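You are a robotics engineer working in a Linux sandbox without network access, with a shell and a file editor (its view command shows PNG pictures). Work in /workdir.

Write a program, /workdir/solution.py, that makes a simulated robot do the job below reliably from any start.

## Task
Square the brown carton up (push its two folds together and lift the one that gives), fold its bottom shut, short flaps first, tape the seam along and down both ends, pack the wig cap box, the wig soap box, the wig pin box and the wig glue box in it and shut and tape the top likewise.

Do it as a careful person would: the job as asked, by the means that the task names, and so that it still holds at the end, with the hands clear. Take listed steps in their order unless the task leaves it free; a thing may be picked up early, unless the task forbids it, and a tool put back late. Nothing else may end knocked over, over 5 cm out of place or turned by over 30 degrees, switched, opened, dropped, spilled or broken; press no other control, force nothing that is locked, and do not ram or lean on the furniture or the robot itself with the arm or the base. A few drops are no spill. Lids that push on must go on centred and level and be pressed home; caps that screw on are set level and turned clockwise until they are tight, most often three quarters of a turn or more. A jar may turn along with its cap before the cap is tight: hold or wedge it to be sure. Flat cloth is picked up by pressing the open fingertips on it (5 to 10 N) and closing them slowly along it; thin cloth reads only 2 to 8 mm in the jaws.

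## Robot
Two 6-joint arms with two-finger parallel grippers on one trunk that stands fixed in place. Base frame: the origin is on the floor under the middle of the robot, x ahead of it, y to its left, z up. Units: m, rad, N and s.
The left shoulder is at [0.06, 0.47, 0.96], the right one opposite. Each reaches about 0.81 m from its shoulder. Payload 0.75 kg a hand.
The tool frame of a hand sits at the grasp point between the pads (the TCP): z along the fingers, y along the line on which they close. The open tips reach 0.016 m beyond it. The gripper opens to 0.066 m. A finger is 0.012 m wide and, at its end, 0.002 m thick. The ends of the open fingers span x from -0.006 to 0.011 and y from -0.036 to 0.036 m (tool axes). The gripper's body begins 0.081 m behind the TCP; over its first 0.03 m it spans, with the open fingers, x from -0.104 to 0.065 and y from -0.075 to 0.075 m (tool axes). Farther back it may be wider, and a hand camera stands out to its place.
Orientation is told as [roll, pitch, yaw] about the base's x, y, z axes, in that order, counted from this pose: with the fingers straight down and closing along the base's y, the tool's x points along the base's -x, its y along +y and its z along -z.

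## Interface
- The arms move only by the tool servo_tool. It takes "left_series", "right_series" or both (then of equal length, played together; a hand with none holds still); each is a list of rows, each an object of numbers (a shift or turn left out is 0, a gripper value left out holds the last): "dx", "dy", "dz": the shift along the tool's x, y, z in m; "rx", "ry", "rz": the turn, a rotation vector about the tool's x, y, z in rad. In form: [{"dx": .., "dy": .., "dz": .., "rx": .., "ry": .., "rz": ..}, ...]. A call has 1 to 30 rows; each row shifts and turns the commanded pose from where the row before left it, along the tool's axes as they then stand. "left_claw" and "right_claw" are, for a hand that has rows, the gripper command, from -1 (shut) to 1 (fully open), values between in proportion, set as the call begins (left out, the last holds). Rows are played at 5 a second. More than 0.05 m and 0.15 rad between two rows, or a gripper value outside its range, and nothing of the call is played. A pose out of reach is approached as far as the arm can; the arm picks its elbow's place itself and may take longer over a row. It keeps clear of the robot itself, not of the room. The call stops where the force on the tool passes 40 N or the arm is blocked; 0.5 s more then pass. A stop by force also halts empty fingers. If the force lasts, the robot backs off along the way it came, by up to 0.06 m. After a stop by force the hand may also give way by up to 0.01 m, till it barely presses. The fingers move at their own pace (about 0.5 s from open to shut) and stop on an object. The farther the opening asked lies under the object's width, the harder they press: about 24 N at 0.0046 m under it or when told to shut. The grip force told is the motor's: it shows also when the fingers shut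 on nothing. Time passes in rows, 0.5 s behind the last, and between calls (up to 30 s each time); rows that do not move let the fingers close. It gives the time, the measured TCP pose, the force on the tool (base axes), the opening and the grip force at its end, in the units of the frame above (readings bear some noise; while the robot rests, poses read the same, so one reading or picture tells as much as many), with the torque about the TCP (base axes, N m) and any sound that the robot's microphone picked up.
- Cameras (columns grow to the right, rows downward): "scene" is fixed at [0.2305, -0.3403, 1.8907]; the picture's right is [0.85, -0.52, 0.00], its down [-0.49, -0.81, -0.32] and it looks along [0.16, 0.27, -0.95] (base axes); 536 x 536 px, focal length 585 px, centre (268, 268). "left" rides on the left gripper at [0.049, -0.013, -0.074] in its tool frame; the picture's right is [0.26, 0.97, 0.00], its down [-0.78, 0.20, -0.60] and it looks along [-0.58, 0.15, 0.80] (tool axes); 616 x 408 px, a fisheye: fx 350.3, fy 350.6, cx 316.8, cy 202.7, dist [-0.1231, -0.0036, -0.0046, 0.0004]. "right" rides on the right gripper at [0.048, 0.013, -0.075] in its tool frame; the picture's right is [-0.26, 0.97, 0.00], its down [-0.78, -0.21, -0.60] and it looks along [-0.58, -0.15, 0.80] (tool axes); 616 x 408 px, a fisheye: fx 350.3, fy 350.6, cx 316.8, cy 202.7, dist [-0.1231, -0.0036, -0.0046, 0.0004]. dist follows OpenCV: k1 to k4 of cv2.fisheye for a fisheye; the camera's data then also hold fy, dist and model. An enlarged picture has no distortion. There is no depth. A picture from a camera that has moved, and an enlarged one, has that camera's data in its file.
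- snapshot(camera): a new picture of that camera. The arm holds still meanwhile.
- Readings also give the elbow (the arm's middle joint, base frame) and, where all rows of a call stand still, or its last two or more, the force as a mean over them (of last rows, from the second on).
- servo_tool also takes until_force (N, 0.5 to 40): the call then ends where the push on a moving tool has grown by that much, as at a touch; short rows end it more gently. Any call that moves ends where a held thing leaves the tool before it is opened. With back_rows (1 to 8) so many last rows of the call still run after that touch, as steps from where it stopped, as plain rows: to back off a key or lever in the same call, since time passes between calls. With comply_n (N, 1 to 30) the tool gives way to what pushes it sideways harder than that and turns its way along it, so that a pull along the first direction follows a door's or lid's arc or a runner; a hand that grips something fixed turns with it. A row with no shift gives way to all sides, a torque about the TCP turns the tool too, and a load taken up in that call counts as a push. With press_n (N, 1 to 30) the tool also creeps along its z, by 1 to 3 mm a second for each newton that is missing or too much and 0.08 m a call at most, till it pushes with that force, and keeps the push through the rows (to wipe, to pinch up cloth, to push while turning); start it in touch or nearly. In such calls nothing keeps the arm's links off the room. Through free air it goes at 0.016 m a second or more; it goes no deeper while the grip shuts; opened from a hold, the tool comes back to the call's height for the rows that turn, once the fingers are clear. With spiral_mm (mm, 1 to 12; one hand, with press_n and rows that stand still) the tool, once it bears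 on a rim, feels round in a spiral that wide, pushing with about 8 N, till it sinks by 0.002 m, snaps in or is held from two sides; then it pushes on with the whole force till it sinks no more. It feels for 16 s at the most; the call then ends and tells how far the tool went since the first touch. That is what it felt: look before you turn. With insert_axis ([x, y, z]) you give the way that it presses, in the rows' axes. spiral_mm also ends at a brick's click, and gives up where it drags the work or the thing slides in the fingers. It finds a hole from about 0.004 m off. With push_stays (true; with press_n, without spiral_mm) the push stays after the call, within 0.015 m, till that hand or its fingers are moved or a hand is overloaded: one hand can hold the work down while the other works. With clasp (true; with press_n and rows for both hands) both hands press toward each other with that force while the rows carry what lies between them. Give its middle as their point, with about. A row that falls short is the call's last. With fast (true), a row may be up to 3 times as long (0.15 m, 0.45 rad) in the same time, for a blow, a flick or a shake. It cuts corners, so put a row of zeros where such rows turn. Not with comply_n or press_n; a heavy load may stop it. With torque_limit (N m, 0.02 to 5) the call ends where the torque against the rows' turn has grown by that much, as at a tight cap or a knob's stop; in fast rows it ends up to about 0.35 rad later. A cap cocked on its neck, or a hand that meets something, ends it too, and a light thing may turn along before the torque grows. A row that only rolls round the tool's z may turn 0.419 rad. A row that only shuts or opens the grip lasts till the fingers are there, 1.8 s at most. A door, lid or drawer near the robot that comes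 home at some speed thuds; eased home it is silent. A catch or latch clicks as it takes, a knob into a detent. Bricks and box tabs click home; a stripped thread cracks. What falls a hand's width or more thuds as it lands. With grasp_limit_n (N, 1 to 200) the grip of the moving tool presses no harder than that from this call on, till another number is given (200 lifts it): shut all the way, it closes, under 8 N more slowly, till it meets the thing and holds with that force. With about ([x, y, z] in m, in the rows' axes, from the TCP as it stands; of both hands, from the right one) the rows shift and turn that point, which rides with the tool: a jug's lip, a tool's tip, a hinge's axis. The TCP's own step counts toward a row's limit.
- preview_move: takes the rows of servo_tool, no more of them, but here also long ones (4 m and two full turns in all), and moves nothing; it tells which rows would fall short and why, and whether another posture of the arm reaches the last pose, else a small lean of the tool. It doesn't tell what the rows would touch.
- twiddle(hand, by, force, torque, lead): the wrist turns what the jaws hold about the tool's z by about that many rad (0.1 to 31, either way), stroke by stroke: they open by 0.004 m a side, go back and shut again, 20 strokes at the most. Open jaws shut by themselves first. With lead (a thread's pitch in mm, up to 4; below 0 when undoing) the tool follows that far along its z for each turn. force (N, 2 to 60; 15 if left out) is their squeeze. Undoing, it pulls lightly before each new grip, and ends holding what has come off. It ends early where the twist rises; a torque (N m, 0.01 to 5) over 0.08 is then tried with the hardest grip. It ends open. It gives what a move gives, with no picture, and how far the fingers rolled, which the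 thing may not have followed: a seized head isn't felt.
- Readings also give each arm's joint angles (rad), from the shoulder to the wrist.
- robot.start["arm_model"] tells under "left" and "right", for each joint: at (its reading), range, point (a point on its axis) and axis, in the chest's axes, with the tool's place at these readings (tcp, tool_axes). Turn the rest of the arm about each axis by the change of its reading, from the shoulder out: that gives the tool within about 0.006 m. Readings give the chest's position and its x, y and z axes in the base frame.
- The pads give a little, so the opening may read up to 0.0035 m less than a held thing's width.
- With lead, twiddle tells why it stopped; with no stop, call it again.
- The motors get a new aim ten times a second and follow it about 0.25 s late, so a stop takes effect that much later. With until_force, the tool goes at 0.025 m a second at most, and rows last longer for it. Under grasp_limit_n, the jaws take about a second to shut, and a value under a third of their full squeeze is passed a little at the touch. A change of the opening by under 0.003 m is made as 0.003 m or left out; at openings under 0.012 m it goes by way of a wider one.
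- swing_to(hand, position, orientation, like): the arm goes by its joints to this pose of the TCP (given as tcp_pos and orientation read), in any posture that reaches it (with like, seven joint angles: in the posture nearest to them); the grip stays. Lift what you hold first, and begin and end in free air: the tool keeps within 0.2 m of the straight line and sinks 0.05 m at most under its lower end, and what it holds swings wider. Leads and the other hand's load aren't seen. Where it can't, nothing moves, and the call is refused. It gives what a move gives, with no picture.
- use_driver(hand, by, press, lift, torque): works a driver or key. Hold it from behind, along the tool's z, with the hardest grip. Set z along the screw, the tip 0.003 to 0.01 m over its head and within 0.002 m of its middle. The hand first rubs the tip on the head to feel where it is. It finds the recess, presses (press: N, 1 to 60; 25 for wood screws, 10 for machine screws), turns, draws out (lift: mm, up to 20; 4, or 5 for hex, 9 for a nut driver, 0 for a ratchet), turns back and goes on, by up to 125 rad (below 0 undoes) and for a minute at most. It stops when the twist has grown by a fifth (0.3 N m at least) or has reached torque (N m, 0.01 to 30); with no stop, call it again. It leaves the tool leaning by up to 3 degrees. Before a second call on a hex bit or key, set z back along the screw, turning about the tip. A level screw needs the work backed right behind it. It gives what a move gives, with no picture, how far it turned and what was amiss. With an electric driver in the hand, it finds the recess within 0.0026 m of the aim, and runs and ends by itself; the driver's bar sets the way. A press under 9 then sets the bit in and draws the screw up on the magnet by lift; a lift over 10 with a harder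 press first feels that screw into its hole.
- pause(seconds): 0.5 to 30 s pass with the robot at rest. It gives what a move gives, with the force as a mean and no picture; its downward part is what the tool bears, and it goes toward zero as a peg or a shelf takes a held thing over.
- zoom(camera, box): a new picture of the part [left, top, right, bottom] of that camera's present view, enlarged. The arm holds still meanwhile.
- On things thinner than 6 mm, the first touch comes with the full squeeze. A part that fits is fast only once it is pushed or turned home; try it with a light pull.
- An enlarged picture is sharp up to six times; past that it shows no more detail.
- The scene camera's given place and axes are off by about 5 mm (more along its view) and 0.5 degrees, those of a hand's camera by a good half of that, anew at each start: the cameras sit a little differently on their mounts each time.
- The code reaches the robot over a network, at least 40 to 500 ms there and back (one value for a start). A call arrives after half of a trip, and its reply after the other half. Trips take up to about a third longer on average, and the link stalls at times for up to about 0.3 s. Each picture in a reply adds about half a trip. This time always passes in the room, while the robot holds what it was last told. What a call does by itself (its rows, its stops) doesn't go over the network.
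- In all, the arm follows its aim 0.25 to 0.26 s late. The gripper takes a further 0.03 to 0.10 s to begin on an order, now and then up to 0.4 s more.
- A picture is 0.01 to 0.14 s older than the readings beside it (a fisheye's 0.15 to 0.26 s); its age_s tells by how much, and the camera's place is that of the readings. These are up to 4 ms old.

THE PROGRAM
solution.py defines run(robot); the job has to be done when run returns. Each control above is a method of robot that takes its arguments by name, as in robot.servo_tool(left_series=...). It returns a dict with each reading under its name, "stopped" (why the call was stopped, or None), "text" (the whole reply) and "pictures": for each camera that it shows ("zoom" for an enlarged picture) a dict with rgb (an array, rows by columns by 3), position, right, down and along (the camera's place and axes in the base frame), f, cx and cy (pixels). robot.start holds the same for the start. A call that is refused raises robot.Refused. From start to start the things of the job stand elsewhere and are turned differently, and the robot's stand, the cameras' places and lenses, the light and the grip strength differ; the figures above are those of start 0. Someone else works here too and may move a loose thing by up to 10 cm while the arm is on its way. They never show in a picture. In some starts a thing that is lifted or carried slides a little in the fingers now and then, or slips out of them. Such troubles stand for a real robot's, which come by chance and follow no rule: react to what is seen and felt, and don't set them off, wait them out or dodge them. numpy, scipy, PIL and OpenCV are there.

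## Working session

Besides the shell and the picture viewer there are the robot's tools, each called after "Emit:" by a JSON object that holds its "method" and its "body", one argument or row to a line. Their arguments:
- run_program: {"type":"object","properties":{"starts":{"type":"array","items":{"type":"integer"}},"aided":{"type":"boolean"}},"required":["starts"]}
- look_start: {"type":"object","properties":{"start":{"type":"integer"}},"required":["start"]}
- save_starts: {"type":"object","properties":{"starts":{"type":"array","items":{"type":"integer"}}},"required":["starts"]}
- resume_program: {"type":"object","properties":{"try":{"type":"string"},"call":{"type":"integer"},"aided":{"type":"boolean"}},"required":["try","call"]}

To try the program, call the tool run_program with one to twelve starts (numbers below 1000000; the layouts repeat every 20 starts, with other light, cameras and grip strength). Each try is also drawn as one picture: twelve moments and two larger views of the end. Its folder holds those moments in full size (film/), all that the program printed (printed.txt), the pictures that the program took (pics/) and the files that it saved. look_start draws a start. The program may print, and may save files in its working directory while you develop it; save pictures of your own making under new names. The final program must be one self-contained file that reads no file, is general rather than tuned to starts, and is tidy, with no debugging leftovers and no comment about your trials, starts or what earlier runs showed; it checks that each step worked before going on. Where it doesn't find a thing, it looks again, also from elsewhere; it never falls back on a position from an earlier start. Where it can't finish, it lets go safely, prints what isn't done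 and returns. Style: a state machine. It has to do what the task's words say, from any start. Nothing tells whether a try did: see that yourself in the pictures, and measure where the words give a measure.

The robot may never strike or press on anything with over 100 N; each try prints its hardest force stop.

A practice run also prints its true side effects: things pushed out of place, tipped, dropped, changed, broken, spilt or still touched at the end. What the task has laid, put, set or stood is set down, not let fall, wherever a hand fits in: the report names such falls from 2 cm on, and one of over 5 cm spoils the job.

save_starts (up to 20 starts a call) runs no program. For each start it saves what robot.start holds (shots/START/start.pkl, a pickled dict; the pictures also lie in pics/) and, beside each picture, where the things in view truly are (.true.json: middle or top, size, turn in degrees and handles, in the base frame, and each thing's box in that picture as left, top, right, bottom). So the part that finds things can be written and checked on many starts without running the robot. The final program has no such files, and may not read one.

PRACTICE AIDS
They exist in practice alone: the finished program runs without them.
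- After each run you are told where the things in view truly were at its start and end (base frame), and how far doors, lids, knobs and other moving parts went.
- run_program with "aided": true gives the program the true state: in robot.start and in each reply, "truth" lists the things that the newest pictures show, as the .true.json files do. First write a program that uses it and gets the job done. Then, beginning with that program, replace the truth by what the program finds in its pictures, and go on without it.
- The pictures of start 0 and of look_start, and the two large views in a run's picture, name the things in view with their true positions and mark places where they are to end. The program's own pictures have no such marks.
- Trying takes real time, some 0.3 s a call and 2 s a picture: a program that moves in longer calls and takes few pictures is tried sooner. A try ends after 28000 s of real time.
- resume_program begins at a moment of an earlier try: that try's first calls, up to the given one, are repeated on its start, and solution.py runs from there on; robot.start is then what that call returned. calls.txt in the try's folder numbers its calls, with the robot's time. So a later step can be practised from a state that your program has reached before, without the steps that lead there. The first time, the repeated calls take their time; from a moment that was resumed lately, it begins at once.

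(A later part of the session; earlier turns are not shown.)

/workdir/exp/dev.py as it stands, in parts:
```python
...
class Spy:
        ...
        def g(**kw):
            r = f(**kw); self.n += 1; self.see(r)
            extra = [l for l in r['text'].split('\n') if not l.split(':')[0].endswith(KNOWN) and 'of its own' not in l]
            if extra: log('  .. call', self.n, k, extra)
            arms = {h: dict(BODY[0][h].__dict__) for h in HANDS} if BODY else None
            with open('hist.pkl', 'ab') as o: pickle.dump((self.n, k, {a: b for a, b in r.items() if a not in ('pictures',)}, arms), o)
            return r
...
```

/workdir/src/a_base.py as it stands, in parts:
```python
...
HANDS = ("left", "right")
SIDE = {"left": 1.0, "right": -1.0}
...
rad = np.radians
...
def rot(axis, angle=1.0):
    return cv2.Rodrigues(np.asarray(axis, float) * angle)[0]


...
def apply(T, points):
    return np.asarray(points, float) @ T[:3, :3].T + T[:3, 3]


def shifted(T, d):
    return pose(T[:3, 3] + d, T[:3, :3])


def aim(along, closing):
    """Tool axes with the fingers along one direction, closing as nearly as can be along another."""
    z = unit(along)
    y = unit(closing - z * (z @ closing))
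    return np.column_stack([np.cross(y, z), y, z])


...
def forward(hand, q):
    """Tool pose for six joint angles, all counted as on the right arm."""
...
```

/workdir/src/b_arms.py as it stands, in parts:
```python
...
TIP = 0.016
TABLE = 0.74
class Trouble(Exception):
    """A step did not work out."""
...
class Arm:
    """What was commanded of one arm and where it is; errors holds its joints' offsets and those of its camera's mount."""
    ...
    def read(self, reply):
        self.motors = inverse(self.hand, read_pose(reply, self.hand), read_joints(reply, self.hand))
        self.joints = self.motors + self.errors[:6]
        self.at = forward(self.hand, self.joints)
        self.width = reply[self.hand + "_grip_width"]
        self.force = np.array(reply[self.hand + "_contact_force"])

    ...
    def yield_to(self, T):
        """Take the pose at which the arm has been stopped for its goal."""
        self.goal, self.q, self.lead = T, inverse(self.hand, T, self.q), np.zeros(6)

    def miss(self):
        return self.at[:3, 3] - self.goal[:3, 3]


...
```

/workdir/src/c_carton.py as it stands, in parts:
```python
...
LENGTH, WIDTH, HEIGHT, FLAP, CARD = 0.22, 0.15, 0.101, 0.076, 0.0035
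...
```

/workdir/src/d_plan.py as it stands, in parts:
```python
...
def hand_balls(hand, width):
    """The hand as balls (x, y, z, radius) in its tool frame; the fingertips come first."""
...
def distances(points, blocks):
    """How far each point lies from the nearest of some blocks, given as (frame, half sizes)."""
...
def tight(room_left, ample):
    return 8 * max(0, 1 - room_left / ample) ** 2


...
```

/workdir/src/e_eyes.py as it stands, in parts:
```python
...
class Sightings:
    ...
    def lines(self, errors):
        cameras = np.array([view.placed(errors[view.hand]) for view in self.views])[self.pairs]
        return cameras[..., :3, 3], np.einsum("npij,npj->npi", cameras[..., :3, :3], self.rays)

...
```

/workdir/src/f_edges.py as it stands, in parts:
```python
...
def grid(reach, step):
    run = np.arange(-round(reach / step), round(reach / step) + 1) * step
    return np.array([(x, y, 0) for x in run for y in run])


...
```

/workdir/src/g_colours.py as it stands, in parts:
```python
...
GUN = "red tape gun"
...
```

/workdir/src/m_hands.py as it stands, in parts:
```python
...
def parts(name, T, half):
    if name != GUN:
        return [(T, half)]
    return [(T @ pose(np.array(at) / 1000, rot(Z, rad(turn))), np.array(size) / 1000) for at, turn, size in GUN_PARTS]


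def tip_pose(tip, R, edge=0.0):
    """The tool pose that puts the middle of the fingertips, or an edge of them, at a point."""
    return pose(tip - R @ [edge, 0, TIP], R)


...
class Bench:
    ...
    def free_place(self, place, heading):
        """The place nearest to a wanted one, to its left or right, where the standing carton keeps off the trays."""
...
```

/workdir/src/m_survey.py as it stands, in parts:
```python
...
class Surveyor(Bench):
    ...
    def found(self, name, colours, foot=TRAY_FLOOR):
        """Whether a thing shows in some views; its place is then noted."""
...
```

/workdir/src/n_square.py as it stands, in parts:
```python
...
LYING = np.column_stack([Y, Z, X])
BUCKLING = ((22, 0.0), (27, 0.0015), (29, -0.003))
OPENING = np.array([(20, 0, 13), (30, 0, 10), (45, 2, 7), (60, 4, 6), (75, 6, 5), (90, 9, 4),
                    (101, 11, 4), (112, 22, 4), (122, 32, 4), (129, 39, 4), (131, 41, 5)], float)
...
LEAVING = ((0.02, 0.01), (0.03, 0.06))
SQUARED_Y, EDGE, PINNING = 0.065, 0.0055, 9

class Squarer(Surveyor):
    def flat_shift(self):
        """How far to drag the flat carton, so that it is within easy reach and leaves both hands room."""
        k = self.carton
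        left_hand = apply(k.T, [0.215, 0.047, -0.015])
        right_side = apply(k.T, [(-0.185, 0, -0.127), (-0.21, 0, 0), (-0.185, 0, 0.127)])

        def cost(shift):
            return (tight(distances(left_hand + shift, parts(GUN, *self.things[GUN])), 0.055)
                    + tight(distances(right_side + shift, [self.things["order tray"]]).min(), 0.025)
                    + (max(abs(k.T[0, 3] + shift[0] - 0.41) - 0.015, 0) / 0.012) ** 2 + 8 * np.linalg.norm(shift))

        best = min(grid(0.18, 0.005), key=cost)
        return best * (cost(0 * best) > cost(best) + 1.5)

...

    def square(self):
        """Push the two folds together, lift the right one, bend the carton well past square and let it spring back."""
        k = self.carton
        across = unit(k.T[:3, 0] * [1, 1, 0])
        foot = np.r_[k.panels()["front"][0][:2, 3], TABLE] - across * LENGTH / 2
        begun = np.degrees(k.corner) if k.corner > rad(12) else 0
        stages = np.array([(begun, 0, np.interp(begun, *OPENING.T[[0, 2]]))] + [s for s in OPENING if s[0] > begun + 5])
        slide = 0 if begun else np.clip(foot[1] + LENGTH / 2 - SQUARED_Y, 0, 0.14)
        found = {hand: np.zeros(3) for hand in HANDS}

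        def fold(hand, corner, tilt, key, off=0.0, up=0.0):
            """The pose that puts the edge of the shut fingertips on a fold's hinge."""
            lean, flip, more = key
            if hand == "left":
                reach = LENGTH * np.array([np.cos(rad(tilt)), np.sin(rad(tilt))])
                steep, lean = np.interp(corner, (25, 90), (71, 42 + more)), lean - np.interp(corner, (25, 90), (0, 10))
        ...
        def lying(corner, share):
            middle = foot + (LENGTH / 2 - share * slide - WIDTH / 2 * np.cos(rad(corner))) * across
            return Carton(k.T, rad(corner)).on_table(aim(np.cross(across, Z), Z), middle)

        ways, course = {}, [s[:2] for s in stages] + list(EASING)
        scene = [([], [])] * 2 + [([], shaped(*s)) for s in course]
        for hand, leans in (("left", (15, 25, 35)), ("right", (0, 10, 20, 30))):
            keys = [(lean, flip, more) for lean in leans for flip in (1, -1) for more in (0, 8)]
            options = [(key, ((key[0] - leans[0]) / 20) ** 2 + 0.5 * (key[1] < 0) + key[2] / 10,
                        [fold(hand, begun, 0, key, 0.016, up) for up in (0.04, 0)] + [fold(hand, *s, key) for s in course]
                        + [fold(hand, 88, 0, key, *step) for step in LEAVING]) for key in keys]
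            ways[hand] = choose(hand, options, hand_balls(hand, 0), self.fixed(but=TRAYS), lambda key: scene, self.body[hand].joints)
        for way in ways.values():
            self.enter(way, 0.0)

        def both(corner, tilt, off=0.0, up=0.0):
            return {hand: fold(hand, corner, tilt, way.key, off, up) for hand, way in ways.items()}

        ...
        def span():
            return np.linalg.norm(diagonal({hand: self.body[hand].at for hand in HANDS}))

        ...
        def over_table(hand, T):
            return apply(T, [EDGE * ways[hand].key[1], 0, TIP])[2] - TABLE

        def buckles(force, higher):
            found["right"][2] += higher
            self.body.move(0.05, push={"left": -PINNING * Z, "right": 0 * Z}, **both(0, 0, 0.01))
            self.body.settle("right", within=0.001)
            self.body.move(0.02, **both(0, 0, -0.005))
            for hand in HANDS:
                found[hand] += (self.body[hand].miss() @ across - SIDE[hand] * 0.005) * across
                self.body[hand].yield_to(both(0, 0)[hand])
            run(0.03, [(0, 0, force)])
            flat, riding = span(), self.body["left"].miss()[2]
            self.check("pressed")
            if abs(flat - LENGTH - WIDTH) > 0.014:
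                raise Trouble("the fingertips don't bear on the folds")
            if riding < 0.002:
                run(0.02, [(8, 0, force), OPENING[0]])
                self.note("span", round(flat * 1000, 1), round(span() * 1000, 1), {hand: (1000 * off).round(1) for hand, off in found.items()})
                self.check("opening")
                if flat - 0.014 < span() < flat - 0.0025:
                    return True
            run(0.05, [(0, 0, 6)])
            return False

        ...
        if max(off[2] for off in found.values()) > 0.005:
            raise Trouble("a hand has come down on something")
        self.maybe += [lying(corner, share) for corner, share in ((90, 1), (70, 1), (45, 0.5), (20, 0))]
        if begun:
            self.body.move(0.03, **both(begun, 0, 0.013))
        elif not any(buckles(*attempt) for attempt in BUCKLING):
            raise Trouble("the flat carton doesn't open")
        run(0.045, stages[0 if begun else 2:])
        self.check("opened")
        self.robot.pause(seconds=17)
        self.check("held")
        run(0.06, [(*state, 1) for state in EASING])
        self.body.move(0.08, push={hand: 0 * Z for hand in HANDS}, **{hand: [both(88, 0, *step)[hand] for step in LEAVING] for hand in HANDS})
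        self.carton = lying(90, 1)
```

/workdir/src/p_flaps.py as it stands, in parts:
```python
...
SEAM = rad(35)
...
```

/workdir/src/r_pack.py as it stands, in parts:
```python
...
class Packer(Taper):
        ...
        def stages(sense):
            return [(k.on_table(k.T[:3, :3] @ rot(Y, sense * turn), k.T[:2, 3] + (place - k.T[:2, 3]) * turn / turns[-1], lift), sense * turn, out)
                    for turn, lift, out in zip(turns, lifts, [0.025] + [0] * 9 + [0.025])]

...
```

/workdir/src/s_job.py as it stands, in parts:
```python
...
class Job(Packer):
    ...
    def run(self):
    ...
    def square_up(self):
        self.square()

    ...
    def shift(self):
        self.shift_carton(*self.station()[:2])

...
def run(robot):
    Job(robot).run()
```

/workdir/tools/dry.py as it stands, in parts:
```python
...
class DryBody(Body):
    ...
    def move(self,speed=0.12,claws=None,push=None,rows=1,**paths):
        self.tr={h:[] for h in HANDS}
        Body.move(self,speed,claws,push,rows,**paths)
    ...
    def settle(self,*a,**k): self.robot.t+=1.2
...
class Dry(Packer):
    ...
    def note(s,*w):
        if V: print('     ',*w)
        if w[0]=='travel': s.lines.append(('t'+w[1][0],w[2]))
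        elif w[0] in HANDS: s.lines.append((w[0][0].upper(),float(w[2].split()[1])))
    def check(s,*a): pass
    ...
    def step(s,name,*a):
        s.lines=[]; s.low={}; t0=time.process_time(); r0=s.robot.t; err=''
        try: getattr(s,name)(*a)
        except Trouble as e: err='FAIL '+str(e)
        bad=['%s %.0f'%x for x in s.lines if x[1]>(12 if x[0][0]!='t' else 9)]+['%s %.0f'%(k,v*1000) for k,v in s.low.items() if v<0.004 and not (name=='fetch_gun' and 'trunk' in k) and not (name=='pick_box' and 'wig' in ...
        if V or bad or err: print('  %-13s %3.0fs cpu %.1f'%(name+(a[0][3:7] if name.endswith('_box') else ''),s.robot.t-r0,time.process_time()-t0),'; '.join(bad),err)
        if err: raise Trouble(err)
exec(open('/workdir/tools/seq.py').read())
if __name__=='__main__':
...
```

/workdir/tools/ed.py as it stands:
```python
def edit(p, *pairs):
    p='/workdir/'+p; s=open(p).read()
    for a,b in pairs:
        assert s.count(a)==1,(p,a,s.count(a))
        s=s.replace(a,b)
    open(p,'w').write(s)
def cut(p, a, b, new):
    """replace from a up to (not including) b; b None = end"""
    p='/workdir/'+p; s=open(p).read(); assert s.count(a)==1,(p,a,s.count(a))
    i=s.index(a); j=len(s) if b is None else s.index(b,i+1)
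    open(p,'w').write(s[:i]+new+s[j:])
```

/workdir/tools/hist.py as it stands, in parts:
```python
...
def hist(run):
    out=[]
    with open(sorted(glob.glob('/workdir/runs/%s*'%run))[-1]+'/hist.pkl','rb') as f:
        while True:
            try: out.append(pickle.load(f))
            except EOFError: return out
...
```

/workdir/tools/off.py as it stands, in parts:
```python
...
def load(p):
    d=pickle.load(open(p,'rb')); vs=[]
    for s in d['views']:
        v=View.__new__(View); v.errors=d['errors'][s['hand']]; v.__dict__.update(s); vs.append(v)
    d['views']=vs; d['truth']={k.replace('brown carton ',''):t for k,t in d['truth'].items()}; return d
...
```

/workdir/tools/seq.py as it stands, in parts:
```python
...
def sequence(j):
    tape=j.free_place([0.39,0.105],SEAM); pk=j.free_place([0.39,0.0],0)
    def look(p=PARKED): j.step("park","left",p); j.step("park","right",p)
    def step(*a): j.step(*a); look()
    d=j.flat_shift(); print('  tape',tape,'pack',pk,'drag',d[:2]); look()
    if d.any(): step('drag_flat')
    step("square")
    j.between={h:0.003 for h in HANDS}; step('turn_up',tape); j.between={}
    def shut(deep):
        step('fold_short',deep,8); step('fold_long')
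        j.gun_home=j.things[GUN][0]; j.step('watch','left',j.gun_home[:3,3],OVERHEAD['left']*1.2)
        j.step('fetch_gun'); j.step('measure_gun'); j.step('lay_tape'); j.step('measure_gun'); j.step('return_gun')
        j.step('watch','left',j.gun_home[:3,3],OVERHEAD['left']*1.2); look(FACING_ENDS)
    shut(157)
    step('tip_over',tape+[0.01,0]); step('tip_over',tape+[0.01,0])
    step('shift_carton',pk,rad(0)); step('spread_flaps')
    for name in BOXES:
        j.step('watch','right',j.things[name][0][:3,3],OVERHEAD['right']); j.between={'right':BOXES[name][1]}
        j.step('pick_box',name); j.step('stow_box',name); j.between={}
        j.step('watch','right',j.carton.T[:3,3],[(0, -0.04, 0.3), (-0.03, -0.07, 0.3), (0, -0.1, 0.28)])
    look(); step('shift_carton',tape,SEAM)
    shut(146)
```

```bash
cd /workdir && cat tools/hist.py; cat > /tmp/h.py <<'E'
import pickle,sys,glob,numpy as np
exec(''.join(open(f).read() for f in sorted(glob.glob('/workdir/src/[a-d]_*.py'))))
np.set_printoptions(precision=1,suppress=True,linewidth=200)
d=glob.glob('/workdir/runs/%s*'%sys.argv[1])[0]; a,b=int(sys.argv[2]),int(sys.argv[3]); hands=sys.argv[4:] or HANDS
f=open(d+'/hist.pkl','rb')
while True:
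    try: n,k,r,arms=pickle.load(f)
    except EOFError: break
    if a<=n<=b:
        s='%d %s t%.0f'%(n,k[:5],r.get('time',0))
        for h in hands:
            if h+'_tcp_pos' not in r: continue
            A=Arm(h); A.__dict__.update(arms[h]); A.read(r)
            s+=' | %s tip %s goal %s sent-mot %s F %s push %s w%.0f'%(h[0],apply(A.at,TIP*Z)*1000,apply(A.goal,TIP*Z)*1000,(A.sent[:3,3]-forward(h,A.motors)[:3,3])*1000,A.force,A.push,A.width*1000)
        print(s)
E
cp /tmp/h.py tools/h.py; python3 tools/h.py 091_start9 62 65; python3 tools/h.py 091_start9 94 101 left;  python3 tools/h.py 091_start14 75 77 left
```

```text
import pickle,glob
exec(open('/workdir/src/a_base.py').read()); exec(open('/workdir/src/b_arms.py').read())
np.set_printoptions(precision=3,suppress=True,linewidth=200)
def hist(run):
    out=[]
    with open(sorted(glob.glob('/workdir/runs/%s*'%run))[-1]+'/hist.pkl','rb') as f:
        while True:
            try: out.append(pickle.load(f))
            except EOFError: return out
def jac(h,q):
    T=forward(h,q);J=np.zeros((6,6))
    for i in range(6):
        d=np.zeros(6);d[i]=1e-5;U=forward(h,q+d)
        J[:3,i]=(U-T)[:3,3]/1e-5;J[3:,i]=rotvec(U[:3,:3]@T[:3,:3].T)/1e-5
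    return J
62 servo t85 | l tip [398.  296.5 780.8] goal [400.3 296.5 781.8] sent-mot [ 1.6 -0.6  0.7] F [3.1 0.5 4.8] push [0. 0. 0.] w0 | r tip [ 400.2 -115.3  786.9] goal [ 399.8 -115.7  786.7] sent-mot [ 1.  -0.7  0.9] F [3.3 3.9 5.8] push [0. 0. 0.] w0
63 servo t86 | l tip [396.9 298.  750.7] goal [400.3 296.5 751.8] sent-mot [ 3.7 -2.3  1.4] F [-5.2  3.7  5.5] push [0. 0. 0.] w0 | r tip [ 400.2 -116.3  757.3] goal [ 399.8 -115.7  756.7] sent-mot [1.  0.2 0.4] F [2.9 3.9 5.2] push [0. 0. 0.] w0
64 servo t88 | l tip [400.9 297.6 744.3] goal [400.3 296.5 739.7] sent-mot [ -1.6  -1.2 -10.6] F [ 3.4 -0.4 -1.4] push [-0. -0. -6.] w0 | r tip [ 398.9 -117.5  743.6] goal [ 399.8 -115.7  740.1] sent-mot [  0.   -1.  -13.8] F [-3.4 -2.7  1.8] push [-0. -0. -6.] w0
65 servo t89 | l tip [400.8 297.1 744.4] goal [400.9 297.6 744.3] sent-mot [ 4.9 -1.3  7.2] F [ 3.7 -0.2  1.3] push [0. 0. 0.] w0 | r tip [ 398.9 -117.4  743.6] goal [ 398.9 -117.5  743.6] sent-mot [ 5.2  4.  12.9] F [-3.  -1.7  0.3] push [0. 0. 0.] w0
94 servo t136 | l tip [405.4 298.4 781.3] goal [405.1 298.6 781.8] sent-mot [-0.   1.6  0.2] F [-0.1 -0.4  4.9] push [0. 0. 0.] w0
95 servo t138 | l tip [405.9 299.5 751.6] goal [405.1 298.6 751.8] sent-mot [0.6 0.3 0.5] F [-1.1 -0.6  4.2] push [0. 0. 0.] w0
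96 servo t139 | l tip [405.6 299.6 742.3] goal [405.1 298.6 739.7] sent-mot [-0.4  0.8 -8.7] F [-20.3   7.6  28.9] push [-0. -0. -6.] w0
97 servo t140 | l tip [405.6 299.3 743. ] goal [405.1 292.6 742.4] sent-mot [ 1.  -7.4 -0.9] F [-16.4  14.3  23.6] push [-0. -0. -9.] w0
98 servo t142 | l tip [405.8 298.9 743. ] goal [405.1 292.6 742.4] sent-mot [ 0.8 -7.  -0.9] F [-13.8  12.4  20.2] push [-0. -0. -9.] w0
99 servo t143 | l tip [406.  298.8 743. ] goal [405.1 292.6 742.4] sent-mot [ 0.6 -6.9 -0.9] F [-14.4  11.6  18.8] push [-0. -0. -9.] w0
100 servo t144 | l tip [406.1 298.7 743. ] goal [405.1 292.6 742.4] sent-mot [ 0.6 -6.8 -0.9] F [-11.   11.2  16.3] push [-0. -0. -9.] w0
101 servo t145 | l tip [409.8 298.  744.3] goal [405.1 277.6 742.4] sent-mot [ -8.6 -18.7 -12.9] F [ 3.5 -1.7 -2.2] push [-0. -0. -9.] w0
75 servo t111 | l tip [434.2 271.8 780.6] goal [434.9 271.4 781.8] sent-mot [ 0.4 -1.3  1.3] F [0.9 0.3 4.7] push [0. 0. 0.] w0
76 servo t112 | l tip [434.  271.  752.3] goal [434.9 271.4 751.8] sent-mot [ 1.6 -0.8  0.2] F [ 0.  -0.1  5. ] push [0. 0. 0.] w0
77 servo t114 | l tip [438.  271.5 744.1] goal [434.9 271.4 739.7] sent-mot [ -4.   -0.6 -11.6] F [ 3.9 -0.6 -1.3] push [-0. -0. -6.] w0
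```

```bash
cd /workdir && cat > /tmp/e.py <<'E'
exec(open('/workdir/tools/ed.py').read())
f='src/n_square.py'
cut(f,"        def buckles(force, higher):","        self.check(\"opened\")",'''        def buckle(force, higher):
            """With the left tip pinned on the table, push the flat carton against it and lift the right fold."""
            found["right"][2] += higher
            self.body.move(0.05, push={"left": -PINNING * Z, "right": 0 * Z}, **both(0, 0))
            self.body.settle("right", within=0.001)
            found["right"] += (found["left"] - found["right"]) @ across * across
            self.body.move(0.02, right=both(0, 0, -0.005)["right"])
            found["right"] += (self.body["right"].miss() @ across + 0.005) * across
            self.body["right"].yield_to(both(0, 0)["right"])
            run(0.03, [(0, 0, force)])
            flat = span()
            self.check("pressed")
            if abs(flat - LENGTH - WIDTH) > 0.014 or self.body["left"].miss()[2] > 0.002:
                raise Trouble("the fingertips don't bear on the folds")
            run(0.02, [(8, 0, force), OPENING[0]])
            self.note("span", round(flat * 1000, 1), round(span() * 1000, 1), {hand: (1000 * off).round(1) for hand, off in found.items()})
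            self.check("opening")
            if not flat - 0.014 < span() < flat - 0.0025:
                raise Trouble("the flat carton doesn't open")

        self.body.move(0.1, **both(begun, 0, BESIDE, 0.01))
        feeling = {hand: both(begun, 0, BESIDE)[hand] for hand in HANDS[:1 if begun else 2]}
        self.body.move(0.025, push={hand: -6 * Z for hand in feeling},
                       **{hand: shifted(T, (0.001 - over_table(hand, T)) * Z) for hand, T in feeling.items()})
        for hand in feeling:
            found[hand] = over_table(hand, self.body[hand].at) * Z + (SIDE[hand] * BESIDE + self.body[hand].miss() @ across) * across * (not begun)
        self.note("table", {hand: (1000 * off).round(1) for hand, off in found.items()})
        if max(off[2] for off in found.values()) > 0.005:
            raise Trouble("a hand has come down on something")
        self.maybe += [lying(corner, share) for corner, share in ((90, 1), (70, 1), (45, 0.5), (20, 0))]
        if not begun:
            buckle(*BUCKLING[attempt % len(BUCKLING)])
        run(0.045, stages[0 if begun else 2:])
''')
edit(f,("def square(self):","def square(self, attempt):"),("[fold(hand, begun, 0, key, 0.016, up) for","[fold(hand, begun, 0, key, BESIDE, up) for"),
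 ("SQUARED_Y, EDGE, PINNING = 0.065, 0.0055, 9","SQUARED_Y, EDGE, BESIDE, PINNING = 0.06, 0.0055, 0.011, 9"),
 ("BUCKLING = ((22, 0.0), (27, 0.0015), (29, -0.003))","BUCKLING = ((22, 0.0), (26, 0.0015), (26, -0.0015))"),
 ("slide = 0 if begun else np.clip(foot[1] + LENGTH / 2 - SQUARED_Y, 0, 0.14)",
  "free = distances(foot + np.outer((-0.127, 0, 0.127), np.cross(across, Z)), [self.things[\"order tray\"]]).min() - 0.012\n        slide = 0 if begun else np.clip(foot[1] + LENGTH / 2 - SQUARED_Y, 0, max(free, 0))"))
edit('src/s_job.py',("self.square()","self.square(self.visits[\"square_up\", 0] - 1)"))
edit('tools/seq.py',('step("square")','step("square",0)'))
E
cat tools/ed.py; python3 /tmp/e.py; sed -n '/def buckle/,/self.check("opened")/p' src/n_square.py | tail -5
cat > /tmp/lay.py <<'E'
import sys; sys.argv=['x']; __name__='m'
exec(open('/workdir/tools/dry.py').read())
for n in range(20):
    j=Dry(n); c=j.L['c']; g=j.things[GUN][0]; o=j.things['order tray']
    pts=np.array([(x,y,TABLE+.005) for x in (0.3,0.4,0.5) for y in np.arange(0.2,-0.4,-0.002)]).reshape(3,-1,3)
    d=distances(pts,[o]); e=[pts[i,d[i].argmin() if d[i].min()>0 else (d[i]<0).argmax(),1] for i in range(3)]
    print(n,c[:2],'gun',(g[:2,3]-c[:2]),'tray edge y at x=.3,.4,.5',np.round(e,3),'drag',j.flat_shift()[:2],'tape',j.free_place([.39,.105],SEAM),'pack',j.free_place([.39,0],0))
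E
python3 /tmp/lay.py
```

```text
def edit(p, *pairs):
    p='/workdir/'+p; s=open(p).read()
    for a,b in pairs:
        assert s.count(a)==1,(p,a,s.count(a))
        s=s.replace(a,b)
    open(p,'w').write(s)
def cut(p, a, b, new):
    """replace from a up to (not including) b; b None = end"""
    p='/workdir/'+p; s=open(p).read(); assert s.count(a)==1,(p,a,s.count(a))
    i=s.index(a); j=len(s) if b is None else s.index(b,i+1)
    open(p,'w').write(s[:i]+new+s[j:])
        self.maybe += [lying(corner, share) for corner, share in ((90, 1), (70, 1), (45, 0.5), (20, 0))]
        if not begun:
            buckle(*BUCKLING[attempt % len(BUCKLING)])
        run(0.045, stages[0 if begun else 2:])
        self.check("opened")
0 [0.5   0.165] gun [0.001 0.246] tray edge y at x=.3,.4,.5 [-0.21  -0.198 -0.174] drag [-0.075  0.   ] tape [0.39  0.105] pack [0.39 0.  ]
1 [0.35  0.165] gun [0.006 0.235] tray edge y at x=.3,.4,.5 [-0.188 -0.186 -0.182] drag [ 0.045 -0.01 ] tape [0.39  0.105] pack [0.39 0.  ]
2 [0.5   0.065] gun [0.005 0.243] tray edge y at x=.3,.4,.5 [-0.308 -0.292 -0.268] drag [-0.075  0.   ] tape [0.39  0.089] pack [0.39 0.  ]
3 [0.5   0.265] gun [0.006 0.235] tray edge y at x=.3,.4,.5 [-0.012 -0.012 -0.012] drag [-0.075  0.03 ] tape [0.39  0.129] pack [0.39 0.08]
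4 [0.45  0.215] gun [0.005 0.263] tray edge y at x=.3,.4,.5 [-0.132 -0.112 -0.09 ] drag [-0.025  0.   ] tape [0.39  0.105] pack [0.39  0.004]
5 [0.45  0.165] gun [0.006 0.235] tray edge y at x=.3,.4,.5 [-0.286 -0.174 -0.178] drag [-0.025  0.   ] tape [0.39  0.105] pack [0.39 0.  ]
6 [0.35  0.265] gun [0.012 0.242] tray edge y at x=.3,.4,.5 [-0.038 -0.034 -0.138] drag [0.045 0.01 ] tape [0.39  0.109] pack [0.39 0.06]
7 [0.45  0.165] gun [0.006 0.235] tray edge y at x=.3,.4,.5 [-0.154 -0.164 -0.176] drag [-0.025  0.   ] tape [0.39  0.105] pack [0.39 0.  ]
8 [0.45  0.215] gun [0.008 0.262] tray edge y at x=.3,.4,.5 [-0.15  -0.128 -0.108] drag [-0.025  0.   ] tape [0.39  0.105] pack [0.39 0.  ]
9 [0.4   0.165] gun [0.001 0.253] tray edge y at x=.3,.4,.5 [-0.13  -0.138 -0.146] drag [0. 0.] tape [0.39  0.105] pack [0.39 0.  ]
10 [0.35  0.165] gun [0.006 0.27 ] tray edge y at x=.3,.4,.5 [-0.11  -0.118 -0.124] drag [0.045 0.03 ] tape [0.39  0.105] pack [0.39 0.  ]
11 [0.5   0.215] gun [0.006 0.235] tray edge y at x=.3,.4,.5 [-0.248 -0.106 -0.122] drag [-0.075  0.   ] tape [0.39  0.105] pack [0.39 0.  ]
12 [0.4   0.165] gun [0.016 0.23 ] tray edge y at x=.3,.4,.5 [-0.104 -0.136 -0.166] drag [0.   0.01] tape [0.39  0.105] pack [0.39 0.  ]
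13 [0.35  0.165] gun [0.006 0.235] tray edge y at x=.3,.4,.5 [-0.144 -0.17  -0.194] drag [ 0.045 -0.01 ] tape [0.39  0.105] pack [0.39 0.  ]
14 [0.5   0.115] gun [0.006 0.27 ] tray edge y at x=.3,.4,.5 [-0.176 -0.174 -0.168] drag [-0.075  0.025] tape [0.39  0.105] pack [0.39 0.  ]
15 [0.5   0.115] gun [0.006 0.235] tray edge y at x=.3,.4,.5 [-0.378 -0.232 -0.238] drag [-0.075  0.   ] tape [0.39  0.105] pack [0.39 0.  ]
16 [0.4   0.215] gun [0.006 0.27 ] tray edge y at x=.3,.4,.5 [-0.122 -0.102 -0.084] drag [0. 0.] tape [0.39  0.105] pack [0.39  0.012]
17 [0.35  0.165] gun [0.005 0.234] tray edge y at x=.3,.4,.5 [-0.17  -0.188 -0.206] drag [ 0.045 -0.005] tape [0.39  0.105] pack [0.39 0.  ]
18 [0.5   0.115] gun [0.009 0.275] tray edge y at x=.3,.4,.5 [-0.172 -0.168 -0.156] drag [-0.075  0.035] tape [0.39  0.105] pack [0.39 0.  ]
19 [0.35  0.165] gun [0.009 0.279] tray edge y at x=.3,.4,.5 [-0.184 -0.18  -0.176] drag [0.045 0.   ] tape [0.39  0.105] pack [0.39 0.  ]
```

```bash
cd /workdir && cat > /tmp/t.py <<'E'
import sys; sys.argv=['x']; __name__='m'
exec(open('/workdir/tools/dry.py').read())
across=Y
for lean in (15,25):
  for flip in (1,-1):
    st=71; f=-across*np.cos(rad(st))-Z*np.sin(rad(st))
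    T=tip_pose(np.zeros(3),rot(across,-rad(lean))@aim(f,flip*np.cross(across,Z)),-EDGE*flip)
    b=hand_balls('left',0); p=apply(T,b[:,:3]); low=(p[:,2]-b[:,3]<0.075)&(p[:,1]+b[:,3]>0.045)
    print(lean,flip,np.c_[p[low],b[low,3]]*1000)
E
python3 /tmp/t.py
```

```text
15 1 [[-32.329  41.2    51.106   9.   ]
 [  2.445  41.2    60.423   9.   ]
 [-34.992  48.171  61.047   9.   ]
 [ -0.219  48.171  70.364   9.   ]
 [-84.677  45.972  72.606  13.   ]
 [-67.29   45.972  77.264  13.   ]
 [-49.904  45.972  81.923  13.   ]
 [-32.517  45.972  86.582  13.   ]
 [-30.96   85.296  65.317  16.   ]
 [-35.658  72.509  82.85   12.   ]]
15 -1 [[  2.445  41.2    60.423   9.   ]
 [-32.329  41.2    51.106   9.   ]
 [ -0.219  48.171  70.364   9.   ]
 [-34.992  48.171  61.047   9.   ]
 [-32.517  45.972  86.582  13.   ]
 [-49.904  45.972  81.923  13.   ]
 [-67.29   45.972  77.264  13.   ]
 [-84.677  45.972  72.606  13.   ]
 [-34.16  133.598  88.848  16.   ]]
25 1 [[-40.712  41.2    44.716   9.   ]
 [ -8.085  41.2    59.93    9.   ]
 [-45.061  48.171  54.043   9.   ]
 [-12.434  48.171  69.257   9.   ]
 [-95.998  45.972  56.799  13.   ]
 [-79.685  45.972  64.406  13.   ]
 [-63.371  45.972  72.013  13.   ]
 [-47.058  45.972  79.62   13.   ]
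 [-30.744  45.972  87.227  13.   ]
 [-41.832  85.296  58.948  16.   ]
 [-49.503  72.509  75.399  12.   ]]
25 -1 [[ -8.085  41.2    59.93    9.   ]
 [-40.712  41.2    44.716   9.   ]
 [-12.434  48.171  69.257   9.   ]
 [-45.061  48.171  54.043   9.   ]
 [-30.744  45.972  87.227  13.   ]
 [-47.058  45.972  79.62   13.   ]
 [-63.371  45.972  72.013  13.   ]
 [-79.685  45.972  64.406  13.   ]
 [-95.998  45.972  56.799  13.   ]
 [-51.821 114.687  87.468  16.   ]
 [-30.943 133.598  90.019  16.   ]
 [-49.069 133.598  81.567  16.   ]]
```

```bash
cd /workdir && cat > /tmp/e.py <<'E'
exec(open('/workdir/tools/ed.py').read())
f='src/n_square.py'
edit(f,("left_hand = apply(k.T, [0.215, 0.047, -0.015])","left_camera = apply(k.T, [0.281, 0.06, -0.031])"),
("tight(distances(left_hand + shift, parts(GUN, *self.things[GUN])), 0.055)","tight(distances(left_camera + shift, parts(GUN, *self.things[GUN])) - 0.016, 0.03)"))
E
python3 /tmp/e.py; python3 /tmp/lay.py | sed 's/gun.*drag/drag/' | cut -c1-50 | paste - - ; cat > /tmp/t.py <<'E'
import sys; sys.argv=['x']; __name__='m'
exec(open('/workdir/tools/dry.py').read())
for n in range(20):
    j=Dry(n); print('layout',n,end=' ')
    try:
        if j.flat_shift().any(): j.step('drag_flat')
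        j.step('square',0); print(j.carton.T[:2,3],j.lines)
        j.step('park','left');j.step('park','right')
        j.between={h:0.003 for h in HANDS}; j.step('turn_up',j.free_place([0.39,0.105],SEAM)); print('     ',j.lines)
    except Trouble: pass
E
python3 /tmp/t.py 2>&1 | sed 's/np.float64//g' | cut -c1-170
```

```text
0 [0.5   0.165] drag [-0.075 -0.035] tape [0.39  0	1 [0.35  0.165] drag [0.045 0.135] tape [0.39  0.1
2 [0.5   0.065] drag [-0.075 -0.03 ] tape [0.39  0	3 [0.5   0.265] drag [-0.075  0.075] tape [0.39  0
4 [0.45  0.215] drag [-0.025 -0.005] tape [0.39  0	5 [0.45  0.165] drag [-0.025 -0.03 ] tape [0.39  0
6 [0.35  0.265] drag [0.045 0.14 ] tape [0.39  0.1	7 [0.45  0.165] drag [-0.025  0.07 ] tape [0.39  0
8 [0.45  0.215] drag [-0.025 -0.005] tape [0.39  0	9 [0.4   0.165] drag [-0.005  0.12 ] tape [0.39  0
10 [0.35  0.165] drag [0.045 0.17 ] tape [0.39  0.	11 [0.5   0.215] drag [-0.075  0.07 ] tape [0.39  
12 [0.4   0.165] drag [-0.005  0.085] tape [0.39  	13 [0.35  0.165] drag [0.045 0.135] tape [0.39  0.
14 [0.5   0.115] drag [-0.075  0.11 ] tape [0.39  	15 [0.5   0.115] drag [-0.075 -0.035] tape [0.39  
16 [0.4   0.215] drag [ 0. -0.] tape [0.39  0.105]	17 [0.35  0.165] drag [0.045 0.135] tape [0.39  0.
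18 [0.5   0.115] drag [-0.075  0.1  ] tape [0.39  	19 [0.35  0.165] drag [ 0.045 -0.02 ] tape [0.39  
layout 0 [0.425 0.06 ] [('L', 4.2), ('tl', (2.0)), ('R', 1.2), ('tr', (1.3))]
      [('R', 5.1), ('tr', (1.5))]
layout 1   drag_flat      12s cpu 0.7 L 16; l:red tape gun -8 
  square         55s cpu 0.7 L 48; l:red tape gun -29 
[0.395 0.06 ] [('L', 47.9), ('tl', (2.6)), ('R', 1.1), ('tr', (1.0))]
      [('R', 8.8), ('tr', (1.5))]
layout 2   square         52s cpu 0.5 L 16; l:red tape gun -9 
[0.425 0.035] [('L', 16.2), ('tl', (1.6)), ('R', 0.9), ('tr', (2.0))]
      [('R', 3.5), ('tr', (2.0))]
layout 3   square         54s cpu 0.6 L 29; l:red tape gun -17 
[0.425 0.11 ] [('L', 28.8), ('tl', (2.3)), ('R', 2.7), ('tr', (1.3))]
  turn_up         0s cpu 0.2 R 156 FAIL the right hand can't get at its work
layout 4 [0.425 0.06 ] [('L', 3.1), ('tl', (2.0)), ('R', 1.0), ('tr', (1.0))]
      [('R', 5.0), ('tr', (2.0))]
layout 5 [0.425 0.06 ] [('L', 4.2), ('tl', (2.0)), ('R', 1.0), ('tr', (1.3))]
      [('R', 5.0), ('tr', (2.0))]
layout 6   drag_flat      12s cpu 0.6 l:red tape gun 2 
  square         56s cpu 0.7 L 44; l:red tape gun -29; arms 2 
[0.395 0.091] [('L', 43.7), ('tl', (2.6)), ('R', 6.5), ('tr', (1.3))]
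      [('R', 10.1), ('tr', (1.5))]
layout 7   square         53s cpu 0.5 L 28; l:red tape gun -16 
[0.425 0.06 ] [('L', 28.2), ('tl', (2.3)), ('R', 0.8), ('tr', (1.0))]
      [('R', 5.1), ('tr', (1.5))]
layout 8 [0.425 0.06 ] [('L', 3.1), ('tl', (2.0)), ('R', 1.0), ('tr', (1.3))]
      [('R', 5.0), ('tr', (2.0))]
layout 9   square         55s cpu 0.6 L 28; l:red tape gun -16 
[0.395 0.06 ] [('L', 27.8), ('tl', (2.4)), ('R', 1.0), ('tr', (1.0))]
      [('R', 8.8), ('tr', (1.5))]
layout 10   drag_flat      13s cpu 0.6 L 16; l:red tape gun -8 
  square         55s cpu 0.6 L 47; l:red tape gun -29 
[0.395 0.06 ] [('L', 46.6), ('tl', (2.6)), ('R', 1.8), ('tr', (1.3))]
      [('R', 8.8), ('tr', (1.5))]
layout 11   square         54s cpu 0.5 L 25; l:red tape gun -14 
[0.425 0.06 ] [('L', 24.9), ('tl', (2.3)), ('R', 1.0), ('tr', (1.3))]
      [('R', 5.1), ('tr', (1.5))]
layout 12   square         54s cpu 0.5 L 27; l:red tape gun -16 
[0.395 0.06 ] [('L', 27.3), ('tl', (2.3)), ('R', 0.9), ('tr', (1.0))]
      [('R', 8.8), ('tr', (1.5))]
layout 13   drag_flat      12s cpu 0.6 L 16; l:red tape gun -8 
  square         55s cpu 0.6 L 48; l:red tape gun -29 
[0.395 0.06 ] [('L', 47.9), ('tl', (2.6)), ('R', 1.2), ('tr', (1.0))]
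      [('R', 8.8), ('tr', (1.5))]
layout 14   square         53s cpu 0.4 L 30; l:red tape gun -17 
[0.425 0.06 ] [('L', 29.7), ('tl', (2.3)), ('R', 0.9), ('tr', (1.0))]
      [('R', 5.1), ('tr', (1.5))]
layout 15 [0.425 0.06 ] [('L', 4.3), ('tl', (2.0)), ('R', 1.1), ('tr', (1.0))]
      [('R', 5.0), ('tr', (2.0))]
layout 16 [0.4  0.06] [('L', 3.3), ('tl', (1.3)), ('R', 1.0), ('tr', (1.0))]
      [('R', 8.2), ('tr', (1.5))]
layout 17   drag_flat      12s cpu 0.6 L 14; l:red tape gun -6 
  square         55s cpu 0.7 L 48; l:red tape gun -29 
[0.395 0.06 ] [('L', 48.0), ('tl', (2.6)), ('R', 1.2), ('tr', (1.0))]
      [('R', 8.8), ('tr', (1.5))]
layout 18   square         53s cpu 0.4 L 25; l:red tape gun -14 
[0.425 0.06 ] [('L', 25.4), ('tl', (2.3)), ('R', 0.8), ('tr', (1.0))]
      [('R', 5.1), ('tr', (1.5))]
layout 19 [0.395 0.06 ] [('L', 4.7), ('tl', (2.0)), ('R', 1.0), ('tr', (1.3))]
      [('R', 8.6), ('tr', (1.5))]
```

```bash
cd /workdir && cat > /tmp/e.py <<'E'
exec(open('/workdir/tools/ed.py').read())
f='src/n_square.py'
edit(f,("left_camera = apply(k.T, [0.281, 0.06, -0.031])","left_hand = apply(k.T, [(0.2, 0.02, 0), (0.24, 0.055, -0.015), (0.281, 0.06, -0.031)])"),
("tight(distances(left_camera + shift, parts(GUN, *self.things[GUN])) - 0.016, 0.03)","tight(distances(left_hand + shift, parts(GUN, *self.things[GUN])).min() - 0.016, 0.03)"),
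("foot[1] + LENGTH / 2 - SQUARED_Y, 0","foot[1] + LENGTH / 2 - min(SQUARED_Y, self.things[GUN][0][1, 3] - 0.3), 0"))
E
python3 /tmp/e.py; cat > /tmp/t.py <<'E'
import sys; ns=list(map(int,sys.argv[1:])) or range(20); sys.argv=['x']; __name__='m'
exec(open('/workdir/tools/dry.py').read())
for n in ns:
    j=Dry(n); s='layout %d drag %s '%(n,j.flat_shift()[:2])
    try:
        if j.flat_shift().any(): j.step('drag_flat')
        j.step('square',0); s+='%s %s'%(j.carton.T[:2,3],[x for x in j.lines if x[0][0]!='t'])
        j.step('park','left');j.step('park','right')
        j.between={h:0.003 for h in HANDS}; j.step('turn_up',j.free_place([0.39,0.105],SEAM)); s+=str(j.lines[:1])
    except Trouble: pass
    print(s)
E
python3 /tmp/t.py 2>&1 | sed 's/np.float64//g' | cut -c1-170
```

```text
layout 0 drag [-0.075 -0.035] [0.425 0.06 ] [('L', 4.2), ('R', 1.2)][('R', 5.1)]
layout 1 drag [ 0.04 -0.05] [0.39 0.06] [('L', 5.3), ('R', 1.1)][('R', 9.8)]
layout 2 drag [-0.075 -0.03 ] [0.425 0.008] [('L', 4.2), ('R', 0.9)][('R', 3.2)]
  square          5s cpu 0.2 L 25; R 120 FAIL the right hand can't get at its work
layout 3 drag [-0.075  0.155] 
layout 4 drag [-0.025 -0.005] [0.425 0.06 ] [('L', 3.1), ('R', 1.0)][('R', 5.0)]
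layout 5 drag [-0.025 -0.03 ] [0.425 0.06 ] [('L', 4.2), ('R', 1.0)][('R', 5.0)]
  drag_flat      14s cpu 0.6 L 38; l:red tape gun -26 
  square          6s cpu 0.3 L 46; tl 19; R 180 FAIL the right hand can't get at its work
layout 6 drag [0.1  0.18] 
  square         55s cpu 0.6 L 15; l:red tape gun -16 
layout 7 drag [-0.055  0.155] [0.395 0.06 ] [('L', 15.3), ('R', 1.4)][('R', 8.8)]
layout 8 drag [-0.025 -0.005] [0.425 0.06 ] [('L', 3.1), ('R', 1.0)][('R', 5.0)]
layout 9 drag [0. 0.] [0.4  0.06] [('L', 5.4), ('R', 1.5)][('R', 8.4)]
  drag_flat      14s cpu 0.6 R 13; r:wig pin box -3; r:wig glue box -1 
layout 10 drag [ 0.06 -0.18] [ 0.41  -0.015] [('L', 3.3), ('R', 0.5)][('R', 5.0)]
  square         56s cpu 0.5 L 25; l:red tape gun -16; arms 3 
layout 11 drag [-0.075  0.155] [0.425 0.06 ] [('L', 25.3), ('R', 4.0)][('R', 5.1)]
  drag_flat      14s cpu 0.6 L 21; l:red tape gun -12 
  square         55s cpu 0.5 L 28; l:red tape gun -16 
layout 12 drag [-0.01  0.18] [0.39 0.06] [('L', 28.2), ('R', 1.9)][('R', 9.9)]
  drag_flat      15s cpu 0.6 L 28; l:red tape gun -25 
  square         55s cpu 0.6 L 40; l:red tape gun -27 
layout 13 drag [0.095 0.18 ] [0.445 0.06 ] [('L', 39.7), ('R', 3.5)][('R', 5.5)]
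  square         54s cpu 0.5 L 23; l:red tape gun -16 
layout 14 drag [-0.075  0.18 ] [0.425 0.06 ] [('L', 23.4), ('R', 1.5)][('R', 5.1)]
layout 15 drag [-0.075 -0.035] [0.425 0.05 ] [('L', 4.2), ('R', 1.1)][('R', 4.6)]
layout 16 drag [ 0. -0.] [0.4  0.06] [('L', 3.3), ('R', 1.0)][('R', 8.2)]
layout 17 drag [ 0.075 -0.055] [0.425 0.06 ] [('L', 4.6), ('R', 1.1)][('R', 5.0)]
  drag_flat      14s cpu 0.6 R 32; r:wig cap box -18 
layout 18 drag [-0.075 -0.18 ] [ 0.425 -0.065] [('L', 2.6), ('R', 0.6)][('R', 3.6)]
layout 19 drag [ 0.045 -0.02 ] [0.395 0.06 ] [('L', 4.7), ('R', 1.0)][('R', 8.6)]
```

```bash
cd /workdir && cat > /tmp/e.py <<'E'
exec(open('/workdir/tools/ed.py').read())
f='src/n_square.py'
cut(f,"        left_hand = apply(k.T, [(0.2,","        best = min(grid",'''        left_hand = apply(k.T, [(y, 0.06, -0.031) for y in np.arange(0.281, 0, -0.03)])
        right_side = apply(k.T, [(-0.185, 0, -0.127), (-0.185, 0, 0.127)] + [(y, 0, 0) for y in np.arange(-0.205, 0, 0.05)])

        def cost(shift):
            return (tight(distances(left_hand + shift, parts(GUN, *self.things[GUN])).min() - 0.016, 0.03) / 2
                    + tight(distances(right_side + shift, [self.things["order tray"]]).min(), 0.025)
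                    + (max(abs(k.T[0, 3] + shift[0] - 0.41) - 0.015, 0) / 0.012) ** 2 + (shift[1] / 0.06) ** 2)

''')
edit(f,("best = min(grid(0.18, 0.005), key=cost)","best = min(grid(0.18, 0.005) * [1, 0.6, 0], key=cost)"))
E
python3 /tmp/e.py; sed -i "s/\[x for x in j.lines if x\[0\]\[0\]!='t'\])/[x for x in j.lines if x[0][0]!='t'])+str(j.keys[-2:])/" /tmp/t.py; sed -i "s/        elif w\[0\] in HANDS: s.lines.append((w\[0\]\[0\].upper(),float(w\[2\].split()\[1\])))/        elif w[0] in HANDS: s.lines.append((w[0][0].upper(),float(w[2].split()[1]))); s.keys=getattr(s,'keys',[])+[(w[1],w[2].split()[3])]/" tools/dry.py; python3 /tmp/t.py 2>&1 | sed 's/np.float64//g' | cut -c1-170
```

```text
layout 0 drag [-0.075 -0.03 ] [0.425 0.06 ] [('L', 4.2), ('R', 1.2)][((15, 1, 8), '23'), ((0, 1, 8), '22')][('R', 5.1)]
layout 1 drag [ 0.045 -0.048] [0.395 0.06 ] [('L', 5.6), ('R', 1.1)][((15, 1, 8), '15'), ((0, -1, 0), '21')][('R', 8.6)]
layout 2 drag [-0.105 -0.03 ] [0.395 0.008] [('L', 4.8), ('R', 0.9)][((15, 1, 8), '23'), ((0, -1, 0), '22')][('R', 7.6)]
  turn_up         0s cpu 0.2 R 138 FAIL the right hand can't get at its work
layout 3 drag [-0.105  0.027] [0.395 0.11 ] [('L', 2.8), ('R', 2.0)][((15, -1, 8), '16'), ((0, 1, 8), '19')]
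layout 4 drag [-0.055 -0.003] [0.395 0.06 ] [('L', 3.4), ('R', 1.0)][((15, -1, 8), '26'), ((0, -1, 0), '24')][('R', 8.6)]
layout 5 drag [-0.055 -0.03 ] [0.395 0.06 ] [('L', 4.8), ('R', 1.5)][((15, 1, 8), '23'), ((0, 1, 8), '22')][('R', 8.8)]
  turn_up        21s cpu 0.4 R 14; r:trunk 2 
layout 6 drag [ 0.03  -0.003] [0.38  0.091] [('L', 4.4), ('R', 1.4)][((15, -1, 8), '12'), ((0, -1, 0), '17')][('R', 13.5)]
layout 7 drag [-0.04  -0.027] [0.41 0.06] [('L', 4.5), ('R', 1.5)][((15, 1, 8), '22'), ((0, -1, 0), '15')][('R', 5.8)]
layout 8 drag [-0.055  0.   ] [0.395 0.06 ] [('L', 3.4), ('R', 1.0)][((15, -1, 8), '26'), ((0, -1, 0), '24')][('R', 8.6)]
layout 9 drag [ 0. -0.] [0.4  0.06] [('L', 5.4), ('R', 1.5)][((15, 1, 0), '9'), ((0, 1, 8), '22')][('R', 8.4)]
  turn_up        22s cpu 0.4 R 12; r:trunk 2 
layout 10 drag [0.03  0.018] [0.38 0.06] [('L', 5.7), ('R', 1.6)][((15, -1, 8), '11'), ((0, 1, 8), '19')][('R', 12.3)]
layout 11 drag [-0.075 -0.021] [0.425 0.06 ] [('L', 3.2), ('R', 1.5)][((15, -1, 8), '24'), ((0, 1, 8), '16')][('R', 5.1)]
  square         52s cpu 0.4 l:red tape gun 2 
layout 12 drag [-0.  0.] [0.4  0.06] [('L', 8.7), ('R', 1.7)][((15, 1, 0), '3'), ((0, 1, 8), '18')][('R', 8.4)]
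  square         49s cpu 0.3 l:red tape gun -0 
layout 13 drag [ 0.08  -0.033] [0.43 0.06] [('L', 10.9), ('R', 1.0)][((15, 1, 0), '-1'), ((0, -1, 0), '23')][('R', 5.1)]
layout 14 drag [-0.105  0.012] [0.395 0.06 ] [('L', 4.8), ('R', 2.0)][((15, 1, 8), '22'), ((0, 1, 8), '16')][('R', 8.8)]
layout 15 drag [-0.105 -0.03 ] [0.395 0.05 ] [('L', 4.9), ('R', 1.0)][((15, 1, 8), '23'), ((0, -1, 0), '18')][('R', 8.5)]
layout 16 drag [-0. -0.] [0.4  0.06] [('L', 3.3), ('R', 1.0)][((15, -1, 8), '20'), ((0, -1, 0), '24')][('R', 8.2)]
layout 17 drag [ 0.075 -0.051] [0.425 0.06 ] [('L', 4.7), ('R', 1.1)][((15, 1, 8), '18'), ((0, -1, 0), '22')][('R', 5.0)]
layout 18 drag [-0.105  0.018] [0.395 0.06 ] [('L', 5.7), ('R', 2.4)][((15, 1, 0), '9'), ((0, 1, 8), '14')][('R', 8.8)]
layout 19 drag [ 0.045 -0.018] [0.395 0.06 ] [('L', 4.7), ('R', 1.0)][((15, 1, 8), '23'), ((0, -1, 0), '28')][('R', 8.6)]
```

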